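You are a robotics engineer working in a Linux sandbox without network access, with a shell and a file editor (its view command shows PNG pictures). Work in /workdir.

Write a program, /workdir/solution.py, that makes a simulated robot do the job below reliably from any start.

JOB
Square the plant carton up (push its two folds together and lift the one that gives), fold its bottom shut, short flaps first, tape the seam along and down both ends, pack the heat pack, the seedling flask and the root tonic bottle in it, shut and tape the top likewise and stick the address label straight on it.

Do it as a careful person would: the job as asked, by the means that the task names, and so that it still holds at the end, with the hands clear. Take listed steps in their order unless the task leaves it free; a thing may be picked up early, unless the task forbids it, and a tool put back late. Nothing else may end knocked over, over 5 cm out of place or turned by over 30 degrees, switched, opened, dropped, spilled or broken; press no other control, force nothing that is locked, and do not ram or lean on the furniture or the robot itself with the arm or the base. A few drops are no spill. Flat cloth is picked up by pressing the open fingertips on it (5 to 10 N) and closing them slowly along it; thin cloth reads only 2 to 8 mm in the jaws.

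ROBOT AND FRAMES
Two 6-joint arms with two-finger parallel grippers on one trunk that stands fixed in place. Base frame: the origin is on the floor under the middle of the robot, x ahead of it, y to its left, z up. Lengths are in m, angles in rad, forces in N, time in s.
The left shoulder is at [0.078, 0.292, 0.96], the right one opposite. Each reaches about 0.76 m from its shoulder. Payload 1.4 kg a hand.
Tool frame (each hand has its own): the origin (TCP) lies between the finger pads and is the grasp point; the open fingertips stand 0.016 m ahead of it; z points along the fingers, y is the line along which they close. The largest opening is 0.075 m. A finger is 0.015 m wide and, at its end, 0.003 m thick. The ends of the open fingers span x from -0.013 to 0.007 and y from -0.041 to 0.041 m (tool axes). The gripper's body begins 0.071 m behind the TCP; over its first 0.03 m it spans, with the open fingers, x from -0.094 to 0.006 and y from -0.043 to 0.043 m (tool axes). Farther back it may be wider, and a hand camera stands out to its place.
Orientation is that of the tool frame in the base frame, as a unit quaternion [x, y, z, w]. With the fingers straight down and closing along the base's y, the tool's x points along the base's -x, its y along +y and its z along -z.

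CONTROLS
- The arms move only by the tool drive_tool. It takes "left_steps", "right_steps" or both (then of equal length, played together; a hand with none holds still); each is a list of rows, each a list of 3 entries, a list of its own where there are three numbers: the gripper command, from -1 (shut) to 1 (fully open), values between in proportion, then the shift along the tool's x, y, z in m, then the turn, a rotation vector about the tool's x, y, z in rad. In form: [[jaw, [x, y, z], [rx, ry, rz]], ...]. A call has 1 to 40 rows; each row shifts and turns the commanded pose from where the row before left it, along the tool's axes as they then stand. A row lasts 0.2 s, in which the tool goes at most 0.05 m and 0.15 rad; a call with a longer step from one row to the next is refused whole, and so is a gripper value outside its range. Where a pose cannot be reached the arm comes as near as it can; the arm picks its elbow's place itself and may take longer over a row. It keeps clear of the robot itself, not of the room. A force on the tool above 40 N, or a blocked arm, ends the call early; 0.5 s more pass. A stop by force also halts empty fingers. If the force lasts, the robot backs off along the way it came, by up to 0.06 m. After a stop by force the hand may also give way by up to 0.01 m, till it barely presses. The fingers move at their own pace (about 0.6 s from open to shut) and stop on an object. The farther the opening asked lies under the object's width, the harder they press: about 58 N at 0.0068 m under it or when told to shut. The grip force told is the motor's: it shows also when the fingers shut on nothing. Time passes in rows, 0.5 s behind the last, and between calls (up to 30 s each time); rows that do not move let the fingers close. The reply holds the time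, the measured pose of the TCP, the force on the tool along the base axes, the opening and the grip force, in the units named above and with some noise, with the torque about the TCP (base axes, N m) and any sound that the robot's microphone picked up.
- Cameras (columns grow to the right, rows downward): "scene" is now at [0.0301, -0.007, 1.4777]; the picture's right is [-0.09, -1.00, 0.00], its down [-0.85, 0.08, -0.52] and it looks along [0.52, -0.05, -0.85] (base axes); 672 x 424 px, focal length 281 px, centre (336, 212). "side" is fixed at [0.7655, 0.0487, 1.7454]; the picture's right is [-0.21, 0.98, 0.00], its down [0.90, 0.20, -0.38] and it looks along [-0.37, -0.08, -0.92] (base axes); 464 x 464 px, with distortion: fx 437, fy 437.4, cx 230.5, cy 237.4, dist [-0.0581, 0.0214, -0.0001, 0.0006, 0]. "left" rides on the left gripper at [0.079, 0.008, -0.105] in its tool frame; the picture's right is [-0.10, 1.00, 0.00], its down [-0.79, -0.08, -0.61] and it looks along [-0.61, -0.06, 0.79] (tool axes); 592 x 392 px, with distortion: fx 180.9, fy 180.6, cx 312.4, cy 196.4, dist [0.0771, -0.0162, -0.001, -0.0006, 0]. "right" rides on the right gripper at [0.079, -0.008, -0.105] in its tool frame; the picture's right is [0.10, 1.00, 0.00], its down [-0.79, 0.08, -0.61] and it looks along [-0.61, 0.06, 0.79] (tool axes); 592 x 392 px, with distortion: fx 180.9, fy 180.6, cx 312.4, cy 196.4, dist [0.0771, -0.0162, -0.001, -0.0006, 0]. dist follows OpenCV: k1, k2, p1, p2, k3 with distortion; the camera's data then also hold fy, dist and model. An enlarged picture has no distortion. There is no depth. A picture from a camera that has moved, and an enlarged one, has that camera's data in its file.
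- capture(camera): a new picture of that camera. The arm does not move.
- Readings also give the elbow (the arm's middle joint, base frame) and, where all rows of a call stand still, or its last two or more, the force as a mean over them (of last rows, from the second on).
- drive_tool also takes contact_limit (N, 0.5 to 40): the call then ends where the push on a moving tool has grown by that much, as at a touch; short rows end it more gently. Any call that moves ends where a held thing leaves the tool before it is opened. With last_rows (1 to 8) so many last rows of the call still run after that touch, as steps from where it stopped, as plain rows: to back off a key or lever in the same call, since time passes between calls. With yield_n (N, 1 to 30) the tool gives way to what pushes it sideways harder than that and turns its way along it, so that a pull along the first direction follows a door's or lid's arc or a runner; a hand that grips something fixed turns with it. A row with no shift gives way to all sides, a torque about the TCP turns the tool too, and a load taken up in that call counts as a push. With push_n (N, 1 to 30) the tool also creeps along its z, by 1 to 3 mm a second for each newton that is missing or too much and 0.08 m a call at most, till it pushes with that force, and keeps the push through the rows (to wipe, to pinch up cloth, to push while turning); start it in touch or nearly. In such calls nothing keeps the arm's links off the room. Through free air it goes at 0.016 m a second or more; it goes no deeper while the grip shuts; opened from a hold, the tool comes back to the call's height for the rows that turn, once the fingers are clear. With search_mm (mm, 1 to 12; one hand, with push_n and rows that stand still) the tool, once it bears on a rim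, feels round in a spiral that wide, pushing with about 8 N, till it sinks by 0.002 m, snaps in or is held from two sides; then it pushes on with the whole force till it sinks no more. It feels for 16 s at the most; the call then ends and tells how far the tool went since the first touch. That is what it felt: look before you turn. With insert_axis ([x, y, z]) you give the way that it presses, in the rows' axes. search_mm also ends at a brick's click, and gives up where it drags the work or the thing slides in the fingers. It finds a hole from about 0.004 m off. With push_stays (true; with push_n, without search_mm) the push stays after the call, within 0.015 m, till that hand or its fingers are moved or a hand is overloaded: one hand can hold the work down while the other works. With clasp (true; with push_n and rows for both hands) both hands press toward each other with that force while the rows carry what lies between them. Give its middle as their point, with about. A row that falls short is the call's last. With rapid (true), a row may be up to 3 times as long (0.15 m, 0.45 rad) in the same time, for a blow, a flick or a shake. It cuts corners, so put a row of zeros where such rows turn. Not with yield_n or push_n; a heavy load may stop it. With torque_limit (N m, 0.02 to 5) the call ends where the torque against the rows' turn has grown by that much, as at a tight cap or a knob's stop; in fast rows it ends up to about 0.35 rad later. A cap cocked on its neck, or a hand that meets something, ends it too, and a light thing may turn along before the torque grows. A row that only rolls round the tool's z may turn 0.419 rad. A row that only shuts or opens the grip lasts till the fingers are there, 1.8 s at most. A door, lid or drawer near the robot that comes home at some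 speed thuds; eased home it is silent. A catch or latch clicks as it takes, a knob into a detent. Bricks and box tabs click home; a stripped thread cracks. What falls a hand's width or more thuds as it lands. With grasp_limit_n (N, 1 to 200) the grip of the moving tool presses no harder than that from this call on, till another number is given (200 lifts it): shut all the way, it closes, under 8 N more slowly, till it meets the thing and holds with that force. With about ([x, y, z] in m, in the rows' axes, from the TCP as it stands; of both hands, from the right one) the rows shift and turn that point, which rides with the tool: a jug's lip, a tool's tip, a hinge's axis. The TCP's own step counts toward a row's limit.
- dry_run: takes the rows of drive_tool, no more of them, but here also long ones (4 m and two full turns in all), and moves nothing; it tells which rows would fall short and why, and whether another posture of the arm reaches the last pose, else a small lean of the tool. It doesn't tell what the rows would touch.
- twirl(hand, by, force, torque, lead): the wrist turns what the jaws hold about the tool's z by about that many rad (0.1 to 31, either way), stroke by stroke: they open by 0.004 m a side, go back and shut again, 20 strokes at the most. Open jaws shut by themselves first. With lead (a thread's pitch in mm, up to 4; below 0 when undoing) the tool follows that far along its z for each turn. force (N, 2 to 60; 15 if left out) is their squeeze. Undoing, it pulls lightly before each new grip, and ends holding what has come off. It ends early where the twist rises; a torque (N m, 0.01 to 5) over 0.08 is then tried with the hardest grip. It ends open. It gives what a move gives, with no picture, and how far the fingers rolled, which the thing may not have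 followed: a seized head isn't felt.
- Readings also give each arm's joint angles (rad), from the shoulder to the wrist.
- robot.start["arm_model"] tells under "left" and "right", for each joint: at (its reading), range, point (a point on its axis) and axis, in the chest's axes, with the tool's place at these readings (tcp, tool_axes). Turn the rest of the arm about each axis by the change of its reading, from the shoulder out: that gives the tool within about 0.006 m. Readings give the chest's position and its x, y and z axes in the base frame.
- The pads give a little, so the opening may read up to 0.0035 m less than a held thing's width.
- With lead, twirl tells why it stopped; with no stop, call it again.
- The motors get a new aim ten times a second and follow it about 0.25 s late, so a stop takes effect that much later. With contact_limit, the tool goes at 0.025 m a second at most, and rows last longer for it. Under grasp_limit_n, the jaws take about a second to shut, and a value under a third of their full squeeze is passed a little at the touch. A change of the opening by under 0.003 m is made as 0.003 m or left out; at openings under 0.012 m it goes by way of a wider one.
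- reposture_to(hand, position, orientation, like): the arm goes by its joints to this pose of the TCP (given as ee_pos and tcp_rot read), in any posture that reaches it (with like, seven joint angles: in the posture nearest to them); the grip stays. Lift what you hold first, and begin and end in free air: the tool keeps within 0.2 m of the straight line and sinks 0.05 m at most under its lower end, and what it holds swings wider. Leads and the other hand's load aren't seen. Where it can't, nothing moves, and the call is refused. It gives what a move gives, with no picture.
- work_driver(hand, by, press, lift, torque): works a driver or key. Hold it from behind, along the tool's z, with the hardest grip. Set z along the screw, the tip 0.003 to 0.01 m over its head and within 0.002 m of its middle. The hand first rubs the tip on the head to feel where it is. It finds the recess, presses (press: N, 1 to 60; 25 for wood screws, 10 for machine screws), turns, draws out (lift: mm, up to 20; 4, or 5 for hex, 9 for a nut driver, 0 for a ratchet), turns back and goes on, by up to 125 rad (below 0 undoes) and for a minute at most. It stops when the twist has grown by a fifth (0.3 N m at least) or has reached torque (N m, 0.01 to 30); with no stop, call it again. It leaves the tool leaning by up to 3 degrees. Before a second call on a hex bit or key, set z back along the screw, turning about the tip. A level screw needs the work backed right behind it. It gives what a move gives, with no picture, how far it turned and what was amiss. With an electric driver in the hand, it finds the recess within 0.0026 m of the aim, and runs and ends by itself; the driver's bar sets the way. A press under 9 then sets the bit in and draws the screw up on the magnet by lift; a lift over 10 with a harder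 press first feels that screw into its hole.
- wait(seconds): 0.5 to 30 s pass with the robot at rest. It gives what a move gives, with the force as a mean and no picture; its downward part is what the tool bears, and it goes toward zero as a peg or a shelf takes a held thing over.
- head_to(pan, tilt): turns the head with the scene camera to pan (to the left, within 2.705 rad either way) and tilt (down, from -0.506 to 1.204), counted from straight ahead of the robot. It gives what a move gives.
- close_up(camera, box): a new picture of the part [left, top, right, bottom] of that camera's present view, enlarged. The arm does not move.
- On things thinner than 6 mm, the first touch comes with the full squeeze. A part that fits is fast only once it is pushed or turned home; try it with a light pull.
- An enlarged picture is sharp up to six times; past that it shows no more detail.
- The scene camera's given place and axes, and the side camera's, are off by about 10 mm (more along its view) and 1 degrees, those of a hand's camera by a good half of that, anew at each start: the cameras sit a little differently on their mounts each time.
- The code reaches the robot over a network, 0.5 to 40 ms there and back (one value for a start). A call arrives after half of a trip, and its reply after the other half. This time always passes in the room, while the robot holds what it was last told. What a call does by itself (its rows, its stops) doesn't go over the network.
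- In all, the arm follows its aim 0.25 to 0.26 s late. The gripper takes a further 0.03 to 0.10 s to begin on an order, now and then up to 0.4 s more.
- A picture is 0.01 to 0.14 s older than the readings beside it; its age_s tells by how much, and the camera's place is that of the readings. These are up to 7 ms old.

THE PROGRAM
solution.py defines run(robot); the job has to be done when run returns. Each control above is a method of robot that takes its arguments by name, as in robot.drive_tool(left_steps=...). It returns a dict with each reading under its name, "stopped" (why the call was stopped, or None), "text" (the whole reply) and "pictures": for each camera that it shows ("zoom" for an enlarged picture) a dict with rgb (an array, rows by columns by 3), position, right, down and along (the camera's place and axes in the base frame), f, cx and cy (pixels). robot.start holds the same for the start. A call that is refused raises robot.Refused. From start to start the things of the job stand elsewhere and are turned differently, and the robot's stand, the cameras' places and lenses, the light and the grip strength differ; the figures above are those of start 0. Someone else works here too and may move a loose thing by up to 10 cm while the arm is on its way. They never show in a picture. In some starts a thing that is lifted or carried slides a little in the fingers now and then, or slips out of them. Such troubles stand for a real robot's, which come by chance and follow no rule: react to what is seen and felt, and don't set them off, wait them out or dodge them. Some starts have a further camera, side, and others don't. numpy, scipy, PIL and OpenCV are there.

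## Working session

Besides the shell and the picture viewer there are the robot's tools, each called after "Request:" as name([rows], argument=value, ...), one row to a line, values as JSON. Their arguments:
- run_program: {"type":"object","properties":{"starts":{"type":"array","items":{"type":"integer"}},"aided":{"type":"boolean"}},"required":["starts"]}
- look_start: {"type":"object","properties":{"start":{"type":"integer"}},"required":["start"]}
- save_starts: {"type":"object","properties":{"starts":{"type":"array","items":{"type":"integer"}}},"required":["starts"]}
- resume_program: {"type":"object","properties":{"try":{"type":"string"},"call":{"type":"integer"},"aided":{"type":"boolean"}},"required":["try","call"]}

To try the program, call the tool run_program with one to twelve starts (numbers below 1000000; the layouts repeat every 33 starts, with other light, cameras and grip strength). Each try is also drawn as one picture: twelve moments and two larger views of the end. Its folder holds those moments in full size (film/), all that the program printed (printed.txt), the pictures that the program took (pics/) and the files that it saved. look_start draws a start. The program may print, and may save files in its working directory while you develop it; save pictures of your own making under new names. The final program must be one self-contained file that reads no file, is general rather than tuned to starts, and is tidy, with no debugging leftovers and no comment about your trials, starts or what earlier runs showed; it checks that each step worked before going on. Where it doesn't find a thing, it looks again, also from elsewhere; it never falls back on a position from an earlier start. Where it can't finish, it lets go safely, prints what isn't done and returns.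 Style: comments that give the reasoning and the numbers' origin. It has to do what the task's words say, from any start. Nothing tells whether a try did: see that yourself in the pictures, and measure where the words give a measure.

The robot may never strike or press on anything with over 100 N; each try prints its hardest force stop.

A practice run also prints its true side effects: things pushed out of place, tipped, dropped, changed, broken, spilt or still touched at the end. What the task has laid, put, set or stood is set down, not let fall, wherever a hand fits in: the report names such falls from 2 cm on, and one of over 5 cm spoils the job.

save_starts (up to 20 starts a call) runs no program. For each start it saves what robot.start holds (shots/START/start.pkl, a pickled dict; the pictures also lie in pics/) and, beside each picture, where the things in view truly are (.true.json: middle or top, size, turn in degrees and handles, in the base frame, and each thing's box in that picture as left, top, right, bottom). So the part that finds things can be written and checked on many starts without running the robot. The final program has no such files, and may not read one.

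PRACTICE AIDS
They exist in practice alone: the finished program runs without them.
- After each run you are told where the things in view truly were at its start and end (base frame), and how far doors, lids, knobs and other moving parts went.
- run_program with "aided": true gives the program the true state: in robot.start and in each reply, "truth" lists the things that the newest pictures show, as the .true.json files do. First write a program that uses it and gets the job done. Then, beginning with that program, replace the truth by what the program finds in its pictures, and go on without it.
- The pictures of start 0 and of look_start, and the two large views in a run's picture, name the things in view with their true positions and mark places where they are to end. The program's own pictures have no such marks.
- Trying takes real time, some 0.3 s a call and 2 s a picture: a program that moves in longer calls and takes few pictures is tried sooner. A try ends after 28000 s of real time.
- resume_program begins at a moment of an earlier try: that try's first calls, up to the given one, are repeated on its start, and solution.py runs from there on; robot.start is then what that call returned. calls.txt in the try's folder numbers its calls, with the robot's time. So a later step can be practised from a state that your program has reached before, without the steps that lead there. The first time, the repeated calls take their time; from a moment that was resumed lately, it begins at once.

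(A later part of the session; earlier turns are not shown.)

View /tmp/a.png

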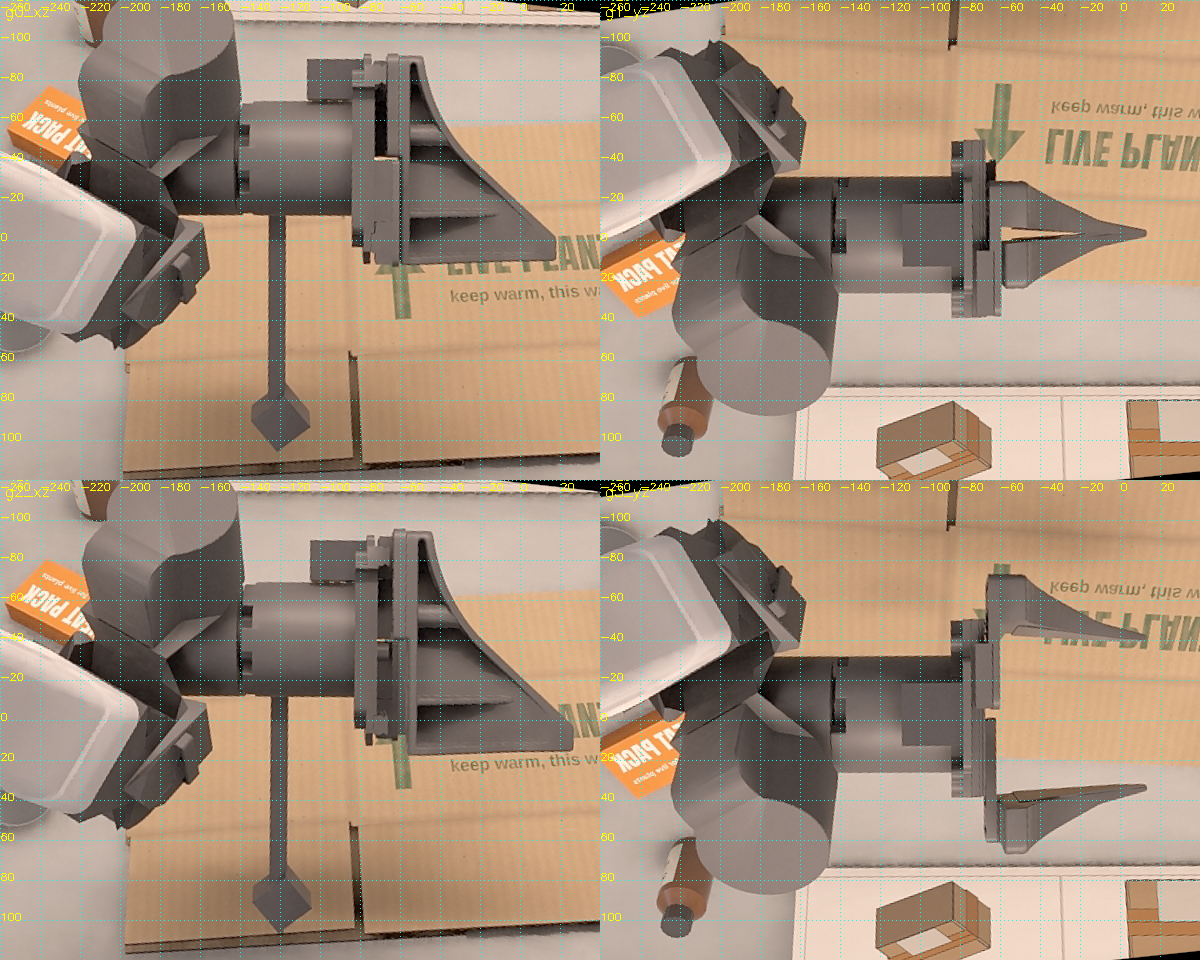

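```bash
cd /workdir && ls src exp runs && cat mk && wc -l src/*.py
```

```text
exp:
e1.py
e2.py
e3.py
e4.py
e5.py
e6.py

runs:
003_start0
004_start0
005_start29
006_start29
007_start20
008_start17
008_start29
009_start17
010_start17
011_start17

src:
a_kin.py
b_rig.py
c_see.py
dev.py
e_cal.py
#!/usr/bin/env python3
# usage: mk exp/file.py [RUN ckpt]  -> dev solution.py (optionally with the state of a checkpoint)
import sys,glob,pickle,os
os.chdir('/workdir')
s=''.join(open(f).read() for f in sorted(glob.glob('src/[a-y]_*.py')))+open('src/dev.py').read()
if len(sys.argv)>2:
    d=glob.glob('runs/%03d_*'%int(sys.argv[2]))[0];b=open(d+'/ck_%s.pkl'%sys.argv[3],'rb').read()
    s+='_STATE=%r\n'%b; print('resume try',d,'call',pickle.loads(b)[0])
s+=open(sys.argv[1]).read()
compile(s,'solution.py','exec');open('solution.py','w').write(s)
  142 src/a_kin.py
  149 src/b_rig.py
  208 src/c_see.py
   90 src/dev.py
  173 src/e_cal.py
  762 total
```

```bash
cd /workdir && cat src/a_kin.py src/b_rig.py
```

```text
import copy
import math
import numpy as np
import cv2
from scipy.optimize import least_squares
from scipy.spatial.transform import Rotation

# ------------------------------------------------------------------ geometry

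UP = np.array([0.0, 0.0, 1.0])
EX = np.array([1.0, 0.0, 0.0])
EY = np.array([0.0, 1.0, 0.0])
rad = math.radians


def vec(*a):
    return np.array(a, float)


def unit(v):
    v = np.asarray(v, float)
    return v / np.linalg.norm(v)


def rot(axis, angle):
    return cv2.Rodrigues(unit(axis) * angle)[0]


def rotvec(R):
    return Rotation.from_matrix(R).as_rotvec()


def wrap(a):
    return (a + math.pi) % (2 * math.pi) - math.pi


def pose(p, R=np.eye(3)):
    T = np.eye(4)
    T[:3, :3] = R
    T[:3, 3] = p
    return T


def inv(T):
    return pose(-T[:3, :3].T @ T[:3, 3], T[:3, :3].T)


def apply(T, p):
    return np.asarray(p, float) @ T[:3, :3].T + T[:3, 3]


def shifted(T, d):
    return pose(T[:3, 3] + d, T[:3, :3])


def turned(T, point, axis, angle):
    """T turned about the line through point along axis."""
    R = rot(axis, angle)
    return pose(point + R @ (T[:3, 3] - point), R @ T[:3, :3])


def frame(z, y):
    """Tool axes with the fingers along z, closing as nearly as may be along y."""
    z = unit(z)
    y = unit(y - z * np.dot(y, z))
    return np.column_stack([np.cross(y, z), y, z])


def blend(A, B, s):
    R = A[:3, :3] @ cv2.Rodrigues(rotvec(A[:3, :3].T @ B[:3, :3]) * s)[0]
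    return pose(A[:3, 3] + s * (B[:3, 3] - A[:3, 3]), R)


def apart(A, B):
    """Distance and angle between two poses."""
    return (np.linalg.norm(A[:3, 3] - B[:3, 3]), np.linalg.norm(rotvec(A[:3, :3].T @ B[:3, :3])))


# ---------------------------------------------------------------- kinematics
# Link lengths and joint ranges are those of robot.start["arm_model"], turned to the zero posture.
# Joints are kept here in one sense for both arms: yaw (to the left), shoulder, elbow, wrist pitch,
# wrist yaw and roll.

SIDE = {"left": 1.0, "right": -1.0}
BASE_X, BASE_Y, SHOULDER_R, SHOULDER_Z = 0.06, 0.30, 0.02, 0.96
UPPER, FORE, FORE_BEND = 0.264, math.hypot(0.245, 0.06), math.atan2(0.06, 0.245)
WRIST, HAND_Z, HAND_X = 0.074, 0.1663, 0.044
Q_LOW = vec(-2.58, -1.536, 0.035, -1.536, -1.536, -2.059)
Q_HIGH = vec(2.58, 2.059, 3.054, 1.536, 1.536, 2.059)
TOOL_AT_ZERO = np.array([[0, 0, 1], [0, 1, 0], [-1, 0, 0]], float)


def joints_of(hand, reading):
    s, r = SIDE[hand], reading
    return vec(-s * r[0], r[1], r[3], r[4], s * (r[5] - math.pi / 2), -s * r[6])


def reading_of(hand, q):
    s = SIDE[hand]
    return [float(v) for v in (-s * q[0], q[1], 0.0, q[2], q[3], s * q[4] + math.pi / 2, -s * q[5])]


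def chain(hand, q):
    """Tool pose, and a point and an axis of each joint."""
    R1 = rot(UP, q[0])
    side = R1[:, 1]
    base = vec(BASE_X, SIDE[hand] * BASE_Y, SHOULDER_Z)
    shoulder = base + SHOULDER_R * R1[:, 0]
    elbow = shoulder + UPPER * (R1 @ vec(math.sin(q[1]), 0, math.cos(q[1])))
    a = q[1] + q[2] - FORE_BEND
    pitch_joint = elbow + FORE * (R1 @ vec(math.sin(a), 0, math.cos(a)))
    R4 = R1 @ rot(EY, q[1] + q[2] + q[3] - math.pi / 2)
    wrist = pitch_joint + WRIST * R4[:, 0]
    R6 = R4 @ rot(UP, q[4]) @ rot(EX, q[5]) @ TOOL_AT_ZERO
    T = pose(wrist + HAND_Z * R6[:, 2] + HAND_X * R6[:, 0], R6)
    return (T, np.array([base, shoulder, elbow, pitch_joint, wrist, wrist]),
            np.array([UP, side, side, side, R4[:, 2], R6[:, 2]]))


def fk(hand, q):
    return chain(hand, q)[0]


def ik(hand, T, offset=0.0):
    """Joints for a tool pose (elbow up), and by how many rad they keep off their ends (< 0: out of reach)."""
    w = T[:3, 3] - HAND_Z * T[:3, 2] - HAND_X * T[:3, 0] - (BASE_X, SIDE[hand] * BASE_Y, SHOULDER_Z)
    yaw = math.atan2(w[1], w[0])
    c, s = math.cos(yaw), math.sin(yaw)
    M = np.array([[c, s, 0], [-s, c, 0], [0, 0, 1]]) @ T[:3, :3] @ TOOL_AT_ZERO.T
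    pitch = math.atan2(-M[2, 0], M[0, 0])
    r = math.hypot(w[0], w[1]) - SHOULDER_R - WRIST * math.cos(pitch)
    z = w[2] + WRIST * math.sin(pitch)
    d = math.hypot(r, z)
    bend = math.acos(min(1.0, max(-1.0, (d * d - UPPER ** 2 - FORE ** 2) / (2 * UPPER * FORE))))
    q2 = math.atan2(r, z) - math.atan2(FORE * math.sin(bend), UPPER + FORE * math.cos(bend))
    q3 = bend + FORE_BEND
    q = vec(yaw, q2, q3, wrap(pitch - q2 - q3 + math.pi / 2), math.asin(min(1.0, max(-1.0, M[1, 0]))),
            math.atan2(-M[1, 2], M[1, 1]))
    margin = min((q - offset - Q_LOW).min(), (Q_HIGH - q + offset).min())
    # A stretched elbow is stiff to steer, so the last centimetres of reach count as a joint's end too.
    return q, min(margin, (UPPER + FORE - 0.004 - d) * 10)


# ------------------------------------------------------------------- motion

HANDS = ("left", "right")
OPEN, SHUT = 1.0, -1.0
MAX_OPENING = 0.075


class Failed(Exception):
    """A step did not work and cannot be put right."""


def jaw_for(width):
    return float(np.clip(2 * width / MAX_OPENING - 1, -1, 1))


def line(A, B, step=0.03, turn=0.12):
    """Poses from A (left out) to B, no more than step (m) and turn (rad) apart."""
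    d, a = apart(A, B)
    n = max(1, math.ceil(max(d / step, a / turn) - 1e-6))
    return [blend(A, B, (i + 1) / n) for i in range(n)]


def through(A, ways, step=0.03, turn=0.12):
    out = []
    for B in ways:
        out += line(A, B, step, turn)
        A = B
    return out


class Rig:
    """The two arms, driven by poses in the base frame.

    drive_tool's rows count from the commanded pose, which the robot does not tell, so it is tracked here.
    All poses are true ones: the motors' readings differ from them by the joints' zero offsets and a shift of each arm.
    """

    def __init__(self, robot):
        self.robot = robot
        self.reply = robot.start
        self.offset = {h: np.zeros(6) for h in HANDS}
        self.shift = {h: np.zeros(3) for h in HANDS}
        self.cmd = {h: self.read(h) for h in HANDS}
        self.jaw = {h: jaw_for(self.opening(h)) for h in HANDS}

    def call(self, name, **args):
        reply = getattr(self.robot, name)(**args)
        if "left_ee_pos" in reply:
            self.reply = reply
        return reply

    def motor_pose(self, hand):
        return pose(self.reply[hand + "_ee_pos"], Rotation.from_quat(self.reply[hand + "_tcp_rot"]).as_matrix())

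    def solve(self, hand, T):
        """The motors' angles for a true pose, and their margin to the joints' ends."""
        q, margin = ik(hand, shifted(T, -self.shift[hand]), self.offset[hand])
        return q - self.offset[hand], margin

    def tool_at(self, hand, q):
        return shifted(fk(hand, q + self.offset[hand]), self.shift[hand])

    def to_motor(self, hand, T):
        return fk(hand, self.solve(hand, T)[0])

    def from_motor(self, hand, T):
        return self.tool_at(hand, ik(hand, T)[0])

    def read(self, hand):
        return self.from_motor(hand, self.motor_pose(hand))

    def set_offset(self, hand, offset, shift):
        told = self.to_motor(hand, self.cmd[hand])
        self.offset[hand], self.shift[hand] = offset, shift
        self.cmd[hand] = self.from_motor(hand, told)

    def margin(self, hand, T):
        return self.solve(hand, T)[1]

    def opening(self, hand):
        return self.reply[hand + "_opening"]

    def force(self, hand):
        return np.array(self.reply[hand + "_contact_force"])

    def play(self, paths, **options):
        """Run one row for each pose of each hand's path. Returns why it stopped early, or None."""
        n = max(len(p) for p in paths.values())
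        paths = {h: list(p) + [p[-1]] * (n - len(p)) for h, p in paths.items()}
        for first in range(0, n, 40):
            steps = {}
            for hand, path in paths.items():
                rows = []
                for T in path[first:first + 40]:
                    D = inv(self.to_motor(hand, self.cmd[hand])) @ self.to_motor(hand, T)
                    rows.append([self.jaw[hand], D[:3, 3].tolist(), rotvec(D[:3, :3]).tolist()])
                    self.cmd[hand] = T
                steps[hand + "_steps"] = rows
            reply = self.call("drive_tool", **steps, **options)
            why = reply["stopped"] or ("out of reach" if "out of reach" in reply["text"] else None)
            if why:
                for hand in paths:
                    self.cmd[hand] = self.read(hand)
                return why
        return None

    def move(self, hand, *ways, step=0.03, turn=0.12, **options):
        return self.play({hand: through(self.cmd[hand], ways, step, turn)}, **options)

    def move_both(self, goals, step=0.03, turn=0.12, **options):
        n = max(len(line(self.cmd[h], T, step, turn)) for h, T in goals.items())
        return self.play({h: [blend(self.cmd[h], T, (i + 1) / n) for i in range(n)] for h, T in goals.items()},
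                         **options)

    def arc(self, hand, T):
        """The path to T that is straight in the joints; unlike a straight line it never leaves their range."""
        a, b = self.solve(hand, self.cmd[hand])[0], self.solve(hand, T)[0]
        fine = [self.tool_at(hand, a + (b - a) * s) for s in np.linspace(0, 1, 21)]
        worst = np.max([apart(A, B) for A, B in zip(fine, fine[1:])], axis=0)
        n = max(1, math.ceil(20 * max(worst[0] / 0.04, worst[1] / 0.13)))
        return [self.tool_at(hand, a + (b - a) * (i + 1) / n) for i in range(n)]

    def swing(self, goals):
        return self.play({h: self.arc(h, T) for h, T in goals.items()})

    def grip(self, hand, jaw, force=None):
        self.jaw[hand] = jaw
        options = {} if force is None else {"grasp_limit_n": force}
        self.play({hand: [self.cmd[hand]]}, **options)
        return self.opening(hand)

    def settle(self, hand, T, tolerance=0.0015, tries=4):
        """Joint friction leaves the tool up to 8 mm off its command: add what is missing until it reads T."""
        for _ in range(tries):
            M = self.read(hand)
            d, a = apart(M, T)
            if d < tolerance and a < rad(1):
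                break
            C = self.cmd[hand]
            goal = pose(C[:3, 3] + 0.8 * (T[:3, 3] - M[:3, 3]), blend(np.eye(4), T @ inv(M), 0.6)[:3, :3] @ C[:3, :3])
            if self.move(hand, goal):
                break

    def picture(self, camera, box=None):
        if box is None:
            return self.call("capture", camera=camera)["pictures"][camera]
        return self.call("close_up", camera=camera, box=[int(round(v)) for v in box])["pictures"]["zoom"]
```

```bash
cd /workdir && cat src/c_see.py src/e_cal.py src/dev.py tools.py
```

```text
# ------------------------------------------------------------------- cameras

TABLE = 0.74            # height of the work top in the base frame


class View:
    """A picture with its camera: T holds the picture's right, down and along as columns."""

    def __init__(self, picture, T=None):
        self.rgb = picture["rgb"]
        if T is None:
            u, _, vt = np.linalg.svd(np.column_stack([picture["right"], picture["down"], picture["along"]]))
            T = pose(picture["position"], u @ vt)
        self.T = T
        self.f = vec(picture["f"], picture.get("fy", picture["f"]))
        self.c = vec(picture["cx"], picture["cy"]) - 0.5
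        self.dist = np.array(picture["dist"], float) if picture.get("dist") is not None else None
        self.size = vec(self.rgb.shape[1], self.rgb.shape[0])

    def project(self, points, T=None):
        p = apply(inv(self.T if T is None else T), points)
        n = p[..., :2] / np.maximum(p[..., 2:], 1e-3)
        if self.dist is not None:
            k1, k2, p1, p2, _ = self.dist
            x, y = n[..., 0], n[..., 1]
            r2 = np.minimum(x * x + y * y, 4.0)
            k = 1 + k1 * r2 + k2 * r2 * r2
            n = np.stack([x * k + 2 * p1 * x * y + p2 * (r2 + 2 * x * x),
                          y * k + p1 * (r2 + 2 * y * y) + 2 * p2 * x * y], -1)
        return n * self.f + self.c

    def rays(self, pixels):
        n = (np.asarray(pixels, float) - self.c) / self.f
        if self.dist is not None:
            n = cv2.undistortPoints(n.reshape(-1, 1, 2), np.eye(3), self.dist).reshape(n.shape)
        return np.concatenate([n, np.ones_like(n[..., :1])], -1) @ self.T[:3, :3].T

    def on_plane(self, pixels, z):
        d = self.rays(pixels)
        return self.T[:3, 3] + d * ((z - self.T[2, 3]) / d[..., 2:])

    def sample(self, image, points):
        """The image (this view's size) looked up at a grid of points in the base frame."""
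        uv = self.project(points).astype(np.float32)
        return cv2.remap(image, uv[..., 0], uv[..., 1], cv2.INTER_LINEAR)

    def box_round(self, points, margin=0.1):
        uv = self.project(points)
        low, high = uv.min(0), uv.max(0)
        pad = margin * (high - low).max()
        return [*np.maximum(low - pad, 0), *np.minimum(high + pad, self.size)]


def blur(image, sigma):
    return cv2.GaussianBlur(image, (0, 0), sigma)


def hsv_of(rgb):
    """Hue (degrees), saturation and value (0 to 1) once the grey of the work top is made neutral."""
    f = blur(rgb.astype(np.float32), 0.8) / 255
    top, low = f.max(2), f.min(2)
    grey = f[(top - low < 0.25 * top) & (top > 0.3) & (top < 0.9)]
    if len(grey) > 500:
        tint = np.median(grey, 0)
        f = f * (tint.mean() / tint).astype(np.float32)
    return cv2.split(cv2.cvtColor(f, cv2.COLOR_RGB2HSV))


def warmth(rgb):
    """Red less blue: high on lit card, low on the work top, the print, shadows and the robot."""
    f = rgb.astype(np.float32)
    return f[..., 0] - f[..., 2]


def along_edges(edges, spacing=0.008):
    """Sample points, tangents and inward directions of edges given as (from, to, inward)."""
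    points, tangents, inward = [], [], []
    for a, b, inside in edges:
        a, b = np.asarray(a, float), np.asarray(b, float)
        n = max(2, int(np.linalg.norm(b - a) / spacing))
        points += [a + (b - a) * (i + 0.5) / n for i in range(n)]
        tangents += [unit(b - a)] * n
        inward += [np.asarray(inside, float)] * n
    return np.array(points), np.array(tangents), np.array(inward)


def find_edges(view, image, points, tangents, inward, reach, least, usable=None):
    """For each model point, the nearest strong step of the image across its edge, rising inward.

    Returns which points found one, where (pixels), and the edge's normal in the picture.
    """
    uv = view.project(points)
    t = view.project(points + 1e-3 * tangents) - uv
    t /= np.maximum(np.linalg.norm(t, axis=1, keepdims=True), 1e-9)
    normal = np.column_stack([-t[:, 1], t[:, 0]])
    normal *= np.where(np.sum((view.project(points + 1e-3 * inward) - uv) * normal, 1) < 0, -1, 1)[:, None]
    s = np.arange(-reach - 1.5, reach + 1.51, 0.5)
    grid = (uv[:, None] + s[None, :, None] * normal[:, None]).astype(np.float32)
    profile = sum(cv2.remap(image, *np.moveaxis(grid + k * t[:, None].astype(np.float32), 2, 0), cv2.INTER_LINEAR)
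                  for k in (-1, 0, 1)) / 3
    rise = profile[:, 4:] - profile[:, :-4]
    s = s[2:-2]
    best = np.argmax((rise * (1 - 0.5 * (s / (reach + 0.5)) ** 2))[:, 1:-1], 1) + 1
    rows = np.arange(len(uv))
    a, b, c = rise[rows, best - 1], rise[rows, best], rise[rows, best + 1]
    peak = s[best] + 0.25 * np.clip((a - c) / np.minimum(a - 2 * b + c, -1e-6), -1, 1)
    found = uv + peak[:, None] * normal
    ok = (b > least) & np.all((grid[:, [0, -1]] > 1) & (grid[:, [0, -1]] < view.size - 2), (1, 2))
    if usable is not None:
        ok &= cv2.remap(usable, *np.moveaxis(grid, 2, 0), cv2.INTER_NEAREST).min(1) > 0
    return ok, found, normal


def robust_fit(residual, x, sigma, rounds=3, scale=0.7):
    """Gauss-Newton on residual(x) in pixels with Cauchy weights; sigma is each unknown's spread about 0."""
    x, sigma = np.array(x, float), np.asarray(sigma, float)
    for _ in range(rounds):
        r = residual(x)
        J = np.column_stack([(residual(x + e) - r) / 1e-5 for e in np.eye(len(x)) * 1e-5])
        for _ in range(4):
            w = 1 / (1 + (r / scale) ** 2) / scale ** 2
            step = -np.linalg.solve(J.T @ (J * w[:, None]) + np.diag(sigma ** -2), J.T @ (w * r) + x / sigma ** 2)
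            x, r = x + step, r + J @ step
    return x


def nudged(T, x):
    """T shifted by x[:3] and turned by x[3:6] in its own axes."""
    return T @ pose(x[:3], cv2.Rodrigues(np.array(x[3:6], float))[0])


def flat_pose(x, y, yaw, z=TABLE):
    return pose((x, y, z), rot(UP, yaw))


# ---------------------------------------------------------- the flat carton
# Measured on the carton: inside 0.22 x 0.15, walls 0.111 high, flaps 0.075, board 0.0035 thick.
# Flat, its frame has x toward the top flaps (the printed arrow), y to the left and z = 0 on the work top.

LENGTH, WIDTH, HEIGHT, FLAP, BOARD = 0.22, 0.15, 0.111, 0.0755, 0.0035
FLAT_HALF = ((HEIGHT + 2 * FLAP) / 2, (LENGTH + WIDTH) / 2)
FLAT_TOP = 0.0125


def flat_edges():
    """Edges of the upper layer and of the printed arrow, with the side on which the lit card lies."""
    z, h = FLAT_TOP, FLAT_HALF[0]
    edges = []
    for s in (1, -1):
        edges += [((s * h, -0.180, z), (s * h, 0.030, z), -s * EX),
                  ((s * 0.060, -0.182, z), (s * 0.128, -0.182, z), EY),
                  ((s * 0.060, 0.032, z), (s * 0.126, 0.032, z), -EY),
                  ((s * 0.060, 0.039, z - 0.0005), (s * 0.124, 0.039, z - 0.0005), EY),
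                  ((s * 0.060, 0.182, 0.0075), (s * 0.124, 0.182, 0.0075), -EY),
                  ((-0.029, s * 0.0056, z), (0.003, s * 0.0056, z), s * EY),
                  ((0.0065, s * 0.0164, z), (0.032, s * 0.001, z), s * EY)]
    edges += [((-0.05, -0.185, z), (0.05, -0.185, z), EY)]
    return along_edges(edges, 0.006)


def card_mask(view):
    h, s, v = hsv_of(view.rgb)
    return ((h > 18) & (h < 42) & (s > 0.30) & (s < 0.72) & (v > 0.22)).astype(np.float32)


def plan_grid(x0, x1, y0, y1, z, cell):
    xs, ys = np.arange(x0, x1, cell), np.arange(y0, y1, cell)
    return np.stack(np.broadcast_arrays(xs[:, None], ys[None, :], z), -1)


def find_rectangle(mask, grid, half, yaws, rim):
    """Where in a plan view a rectangle is fullest and the rim round it emptiest: (x, y, turn), fill less rim."""
    cell = grid[1, 0, 0] - grid[0, 0, 0]
    k = np.arange(-math.ceil((math.hypot(*half) + rim) / cell), math.ceil((math.hypot(*half) + rim) / cell) + 1) * cell
    best = (None, -1.0)
    for yaw in yaws:
        c, s = math.cos(yaw), math.sin(yaw)
        out = np.maximum(np.abs(c * k[:, None] + s * k) - half[0], np.abs(c * k - s * k[:, None]) - half[1])
        inside = np.clip(0.5 - out / cell, 0, 1)
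        ring = np.clip(0.5 - (out - rim) / cell, 0, 1) - inside
        score = cv2.filter2D(mask, -1, inside / inside.sum() - ring / ring.sum(), borderType=cv2.BORDER_CONSTANT)
        row, col = np.unravel_index(np.argmax(score), score.shape)
        if score[row, col] > best[1]:
            best = (vec(*grid[row, col, :2], yaw), score[row, col])
    return best


def find_flat(view):
    """The card-coloured patch of the flat carton's size, or None."""
    grid = plan_grid(0.15, 0.80, -0.45, 0.50, TABLE + FLAT_TOP, 0.003)
    place, score = find_rectangle(view.sample(card_mask(view), grid), grid, FLAT_HALF, np.radians(np.arange(-60, 61, 2)),
                                  0.03)
    return place if score > 0.7 else None


def fit_flat(view, guess):
    """x, y and turn of the flat carton from its edges."""
    points, tangents, inward = flat_edges()
    image, x = blur(warmth(view.rgb), 0.8), np.zeros(3)
    for reach in (14, 7, 3):
        C = flat_pose(*(guess + x))
        ok, found, normal = find_edges(view, image, apply(C, points), tangents @ C[:3, :3].T, inward @ C[:3, :3].T,
                                       reach, 8)
        x = robust_fit(lambda x: np.sum((view.project(apply(flat_pose(*(guess + x)), points)) - found) * normal, 1)[ok],
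                       x, (0.05, 0.05, 0.3), scale=reach / 4)
    return guess + x


# --------------------------------------------------------------- calibration
# The hands truly lie some degrees from where the motors read them, and the cameras sit askew on their
# mounts. The flat carton is a large target of known size, so a few looks at it from each hand give every
# joint's zero offset, the cameras' mounts and the carton's place, all in one frame.

PARK = {h: fk(h, vec(SIDE[h] * 0.9, 0.1, 1.6, 1.2, 0, 0)) for h in HANDS}      # high and out at the sides
HAND_CAMERA = vec(0.079, 0.0, -0.105)


class Eyes:
    """Pictures with their cameras' corrected places."""

    def __init__(self, rig):
        self.rig = rig
        self.fix = {"scene": np.eye(4)}     # scene: a correction in the base frame, as the head keeps still
        self.wide = {}                      # each camera's last whole view, without its picture's pixels
        self.mount = {}                     # hand: the true camera pose in the true tool frame

    def placed(self, camera, picture):
        view = View(picture)
        if camera == "scene":
            view.T = self.fix["scene"] @ view.T
        else:
            told = inv(self.rig.motor_pose(camera)) @ view.T
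            view.T = self.rig.read(camera) @ self.fix.get(camera, np.eye(4)) @ told
        return view

    def look(self, camera="scene"):
        picture = self.rig.picture(camera)
        self.wide[camera] = View(picture)
        if camera != "scene":
            self.mount[camera] = inv(self.rig.motor_pose(camera)) @ self.wide[camera].T
        return self.placed(camera, picture)

    def lens(self, camera):
        """The camera's whole view as it now stands, to aim with; it holds no new picture."""
        view = copy.copy(self.wide[camera])
        if camera == "scene":
            view.T = self.fix["scene"] @ view.T
        else:
            view.T = self.rig.read(camera) @ self.fix.get(camera, np.eye(4)) @ self.mount[camera]
        return view

    def close(self, points, camera="scene", margin=0.1):
        """An enlarged picture of these points, or None if they are out of view."""
        box = self.lens(camera).box_round(points, margin)
        if min(box[2] - box[0], box[3] - box[1]) < 12:
            return None
        return self.placed(camera, self.rig.picture(camera, box))


def corners(C, half, z0=0.0, z1=None):
    return apply(C, [(a * half[0], b * half[1], z) for a in (-1, 1) for b in (-1, 1)
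                     for z in ([z0] if z1 is None else [z0, z1])])


def calibration_poses(hand, C, count):
    """Hand poses that look at the carton from well above the things, as unlike in their joints as may be."""
    rng, poses = np.random.default_rng(0), []
    for _ in range(20000):
        camera = C[:3, 3] + rng.uniform((-0.25, -0.25, 0.24), (0.05, 0.25, 0.40))
        sight = C[:3, 3] + rng.normal(0, 0.03, 3) * (1, 1, 0) - camera
        R = frame(sight, rot(UP, rng.uniform(-2, 2)) @ EY) @ rot(EY, rng.uniform(0.1, 0.3))
        T = pose(camera - R @ HAND_CAMERA, R)
        q, margin = ik(hand, T)
        if margin > 0.12 and T[2, 3] > 0.90 and T[0, 3] > 0.25 and SIDE[hand] * T[1, 3] > -0.15 and q[2] < 2.4:
            poses.append((T, q))
            if len(poses) == 200:
                break
    chosen = [poses[0]]
    while len(chosen) < count:
        chosen.append(max(poses, key=lambda a: min(np.linalg.norm((a[1] - b[1]) * (2, 1.5, 1.5, 1, 1.5, 0.6))
                                                   for b in chosen)))
    return [T for T, _ in sorted(chosen, key=lambda a: a[1][5])]


def not_fingers(view):
    dark = cv2.morphologyEx((view.rgb.max(2) < 0.45 * np.percentile(view.rgb.max(2), 70)).astype(np.uint8),
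                            cv2.MORPH_OPEN, np.ones((7, 7)))
    return 1 - cv2.dilate(dark, np.ones((9, 9)))


def sight_flat(view, C):
    """Turn the camera until the carton's patch, then its edges, fit. Returns the edge points found."""
    grid = plan_grid(-0.17, 0.17, -0.22, 0.22, 0.01, 0.012).reshape(-1, 3)
    inside = np.where(np.all(np.abs(grid[:, :2]) < FLAT_HALF, 1), 1.0, -1.0)
    grid, free, T0 = apply(C, grid), not_fingers(view), view.T
    patch = blur((2 * card_mask(view) - 1) * free, 2)

    def score(x):
        uv = view.project(grid, nudged(T0, x)).astype(np.float32)
        return cv2.remap(patch, uv[None, :, 0], uv[None, :, 1], cv2.INTER_LINEAR)[0] @ inside

    x = np.zeros(6)
    for step in (0.04, 0.02, 0.01, 0.005):
        for _ in range(8):
            x = max([x] + [x + s * step * e for e in np.diag((0, 0, 0.2, 1, 1, 1))[2:] for s in (-1, 1)], key=score)
    points, tangents, inward = flat_edges()
    P, image = apply(C, points), blur(warmth(view.rgb), 0.6)
    for reach in (8, 5, 3, 2):
        view.T = nudged(T0, x)
        ok, found, normal = find_edges(view, image, P, tangents @ C[:3, :3].T, inward @ C[:3, :3].T, reach, 6, free)
        x = robust_fit(lambda x: np.sum((view.project(P, nudged(T0, x)) - found) * normal, 1)[ok],
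                       x, [0.03] * 3 + [0.1] * 3, scale=reach / 6)
    return points[ok], found[ok], normal[ok]


def solve_offsets(sightings, guess, x):
    """x: the carton's place (3), then for each hand its joint offsets (6), camera mount error (6) and shift (3)."""
    def residuals(x):
        C, out = flat_pose(*(guess + x[:3])), []
        for hand, q, mount, view, points, found, normal in sightings:
            own = x[3:18] if hand == "left" else x[18:]
            T = nudged(shifted(fk(hand, q + own[:6]), own[12:]) @ mount, own[6:12])
            out.append(np.sum((view.project(apply(C, points), T) - found) * normal, 1))
        return out

    # Spreads as the robot's description gives them; a picture's points err together, hence the factor 1/5.
    sigma = np.r_[0.012, 0.012, 0.012, ([0.012] * 3 + [0.04] * 3 + [0.005] * 3 + [0.008] * 3 + [0.01] * 3) * 2] / 5
    for scale in (8, 3, 1, 0.6):
        x = robust_fit(lambda x: np.concatenate(residuals(x)), x, sigma * scale / 0.6, 2, scale)
    return x, [np.median(np.abs(r)) for r in residuals(x)]


def see_flat(eyes):
    guess = find_flat(eyes.look())
    if guess is None:
        return None, None
    view = eyes.close(corners(flat_pose(*guess), FLAT_HALF), margin=0.06)
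    return fit_flat(view, guess), view


def calibrate(rig, eyes):
    """Returns whether the offsets could be found."""
    guess, scene = see_flat(eyes)
    if guess is None:
        return False
    sightings, x = [], np.zeros(33)
    for hand in HANDS:
        for T in calibration_poses(hand, flat_pose(*guess), 9):
            rig.swing({hand: T})
            view = eyes.look(hand)
            seen = sight_flat(view, flat_pose(*guess))
            if len(seen[0]) > 50:
                sightings.append((hand, ik(hand, rig.motor_pose(hand))[0], eyes.mount[hand], view, *seen))
        rig.swing({hand: PARK[hand]})
    after, _ = see_flat(eyes)
    if after is None or np.abs(after - guess).max() > 0.003 or not sightings:
        return False                        # the carton was moved meanwhile
    x, errors = solve_offsets(sightings, guess, x)
    sightings = [s for s, e in zip(sightings, errors) if e < 1.5]
    if min(sum(s[0] == h for s in sightings) for h in HANDS) < 6:
        return False
    x, errors = solve_offsets(sightings, guess, x)
    note("calibration", np.round(errors, 1))
    for hand, own in zip(HANDS, (x[3:18], x[18:])):
        rig.set_offset(hand, own[:6], own[12:])
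        eyes.fix[hand] = nudged(eyes.mount[hand], own[6:12]) @ inv(eyes.mount[hand])

    # The scene camera: the edges it saw of the carton must fall where the hands found them.
    points, tangents, inward = flat_edges()
    seen, C, T0 = flat_pose(*guess), flat_pose(*(guess + x[:3])), scene.T
    ok, found, normal = find_edges(scene, blur(warmth(scene.rgb), 0.8), apply(seen, points),
                                   tangents @ seen[:3, :3].T, inward @ seen[:3, :3].T, 5, 8)
    y = np.zeros(6)
    for scale in (20, 5, 1):
        y = robust_fit(lambda y: np.sum((scene.project(apply(C, points), nudged(T0, y)) - found) * normal, 1)[ok],
                       y, vec(0.006, 0.006, 0.01, 0.012, 0.012, 0.012) * scale / 4, 2, scale)
    note("scene", y, guess + x[:3])
    eyes.fix["scene"] = nudged(T0, y) @ inv(T0) @ eyes.fix["scene"]
    return True


import pickle, sys, time as _time
np.set_printoptions(precision=4,suppress=True,linewidth=170)
_LOG=open('log.txt','w')
_REC=[]
_N0=0
_STATE=None
def ncall(): return _N0+len(_REC)
def log(*a):
    print(*a,file=_LOG); _LOG.flush()
_call=Rig.call
def _c(self,name,**args):
    r=_call(self,name,**args)
    _REC.append(dict(n=ncall()+1,name=name,args=args,cmd=dict(self.cmd),r={k:v for k,v in r.items() if k!='pictures'},last={k:v for k,v in self.reply.items() if k not in('pictures','arm_model','truth','text')},
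        pics={c:{a:b for a,b in p.items() if a!='rgb'} for c,p in r['pictures'].items()}))
    if r['stopped'] or 'out of reach' in r['text']:
        log('  !! call',ncall(),name,r['stopped'],[l for l in r['text'].split('\n') if 'reach' in l])
    return r
Rig.call=_c
def st(rig,tag,hands=HANDS):
    for h in hands:
        M=rig.read(h);C=rig.cmd[h]
        log('[%d]'%ncall(),tag,h[0],'p',M[:3,3].round(3),'m-c',((M[:3,3]-C[:3,3])*1000).round(0),'a%.1f'%math.degrees(apart(M,C)[1]),'F',rig.force(h),'op %.4f'%rig.opening(h))
def truth(rig,keys=None):
    for r in _REC[::-1]:
        if 'truth' in r['r']: return {t['name']:t for t in r['r']['truth']}
    return {t['name']:t for t in rig.robot.start['truth']}
def tr(rig,tag=''):
    t=truth(rig)
    c=t.get('plant carton',{})
    log('   T',tag,c.get('centre'),c.get('yaw'),c.get('tilt'),{k.replace('plant carton ',''):v['now'] for k,v in t.items() if 'now' in v})
def dump():
    pickle.dump(_REC,open('rec.pkl','wb'))
def zoom_at(rig,cam,p,half,name=None):
    if cam not in _W.eyes.wide: _W.eyes.wide[cam]=View(rig.picture(cam))
    v=_W.eyes.wide[cam] if cam=='side' else _W.eyes.lens(cam)
    u=v.project(np.array(p));r=v.f[0]*half/apply(inv(v.T),p)[2];rx=r*v.size[0]/v.size[1]
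    pic=rig.picture(cam,[max(0,u[0]-rx),max(0,u[1]-r),min(v.size[0],u[0]+rx),min(v.size[1],u[1]+r)])
    if name: cv2.imwrite(name+'.png',pic['rgb'][:,:,::-1])
    return pic
def snap(rig,name,p=(0.42,0.03,0.82),half=0.22,cams=('scene','side')):
    ims=[]
    for cam in cams:
        try:
            if cam in HANDS: im=rig.picture(cam)['rgb']
            else: im=zoom_at(rig,cam,p,half)['rgb']
        except Exception as e:
            log('snap',cam,e); continue
        ims.append(cv2.resize(im,(im.shape[1]*424//im.shape[0],424),interpolation=cv2.INTER_AREA))
    im=np.hstack(ims)[:,:,::-1].copy()
    cv2.putText(im,name+' [%d]'%ncall(),(5,18),0,0.6,(0,255,255),2)
    cv2.imwrite('s_%03d_%s.png'%(ncall(),name),im)
def note(*a): log('[%d]'%ncall(),*a)
class W: pass
def ckpt(w,name):
    robot,reply=w.rig.robot,w.rig.reply
    w.rig.robot=None; w.rig.reply=None
    def plain(o):
        if isinstance(o,(Rig,Eyes,View)) or type(o).__name__ in _PLAIN: return ('@',type(o).__name__,{k:(None if k=='rgb' else 'RIG' if k=='rig' and o is not w else 'EYES' if k=='eyes' and o is not w else plain(v)) for k,v in o.__dict__.items()})
        if isinstance(o,dict): return {k:plain(v) for k,v in o.items()}
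        if isinstance(o,list): return [plain(v) for v in o]
        return o
    pickle.dump((ncall(),{k:plain(v) for k,v in w.__dict__.items()},{k:v for k,v in reply.items() if k not in('pictures','arm_model')}),open('ck_%s.pkl'%name,'wb'))
    w.rig.robot,w.rig.reply=robot,reply
    log('CKPT',name,ncall())
_PLAIN=('Carton','Gun','Thing','Room')
def run(robot):
    global _N0
    w=Job.__new__(Job) if 'Job' in globals() else W()
    if _STATE:
        _N0,d,reply=pickle.loads(_STATE); later=[]
        def back(o):
            if isinstance(o,tuple) and len(o)==3 and isinstance(o[0],str) and o[0]=='@':
                c=globals()[o[1]];x=c.__new__(c);x.__dict__.update({k:back(v) for k,v in o[2].items()});later.append(x);return x
            if isinstance(o,dict): return {k:back(v) for k,v in o.items()}
            if isinstance(o,list): return [back(v) for v in o]
            return o
        w.__dict__.update(back(d))
        for x in later:
            if isinstance(x.__dict__.get('rig'),str): x.rig=w.rig
            if isinstance(x.__dict__.get('eyes'),str): x.eyes=w.eyes
        w.rig.robot=robot; w.rig.reply=robot.start if 'left_ee_pos' in robot.start else reply
    elif 'Job' in globals(): w.__init__(robot)
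    else:
        w.rig=Rig(robot); w.eyes=Eyes(w.rig)
    global _W; _W=w
    try: main(w)
    except Exception:
        import traceback; log(traceback.format_exc()); print('EXC',traceback.format_exc()[-200:])
    finally: dump()
import json,glob,pickle,os,sys
for f in sorted(glob.glob('/workdir/src/[a-c]_*.py'))+sorted(glob.glob('/workdir/src/[e-y]_*.py')): exec(compile(open(f).read(),f,'exec'))
np.set_printoptions(precision=4,suppress=True,linewidth=170)
def lastrun(k=1): return sorted(glob.glob('/workdir/runs/*'),key=lambda s:int(s.split('/')[-1].split('_')[0]))[-k]
def rundir(n): return glob.glob('/workdir/runs/%03d_*'%n)[0]
def loadpic(f):
    d=json.load(open(f[:-4]+'.json')); d['rgb']=cv2.imread(f)[:,:,::-1].copy(); return d
def save(im,f='/tmp/a.png'): cv2.imwrite(f,im[:,:,::-1] if im.ndim==3 else im)
def ortho(v,x0,x1,y0,y1,z,res=0.0005,grid=0.05):
    xs=np.arange(x1,x0,-res);ys=np.arange(y1,y0,-res)
    P=np.stack(np.broadcast_arrays(xs[:,None],ys[None,:],z),-1)
    im=v.sample(v.rgb,P)
    if grid:
        for x in np.arange(math.ceil(x0/grid)*grid,x1,grid):
            r=int(round((x1-x)/res));cv2.line(im,(0,r),(im.shape[1],r),(0,255,255),1) if 0 else im.__setitem__((slice(r,r+1),slice(None,None,6)),(0,255,255));cv2.putText(im,'%.2f'%x,(0,r-2),0,0.4,(255,255,0),1)
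        for y in np.arange(math.ceil(y0/grid)*grid,y1,grid):
            c=int(round((y1-y)/res));im[::6,c:c+1]=(0,255,255);cv2.putText(im,'%.2f'%y,(c+2,12),0,0.4,(255,255,0),1)
    return im
def note(*a): print(*a)
def rundir(n,start=None): return glob.glob('/workdir/runs/%03d_start%s'%(n,'*' if start is None else start))[0]
def recpics(R):
    """records of a run with their pictures attached"""
    rec=pickle.load(open(R+'/rec.pkl','rb'));fs=sorted((f for f in glob.glob(R+'/pics/*.png') if not os.path.basename(f).startswith('000')),key=lambda f:int(os.path.basename(f).split('_')[0]))
    rs=[r for r in rec if r['pics']];fs=fs[len(fs)-len(rs):]
    for r,f in zip(rs,fs): r['file']=f
    return rs
def mpose(r,h): return pose(r['last'][h+'_ee_pos'],Rotation.from_quat(r['last'][h+'_tcp_rot']).as_matrix())
def truth0(start):
    th={}
    for f in glob.glob(f'/workdir/shots/{start}/pics/*.true.json'):
        for t in json.load(open(f))['things']: th[t['name']]=t
    return th
def true_flat(start):
    t=truth0(start)['plant carton inside'];yaw=rad(t['yaw']+90)
    return vec(*apply(flat_pose(*t['top'][:2],yaw),(0.0495,-0.075,0))[:2],yaw)
```

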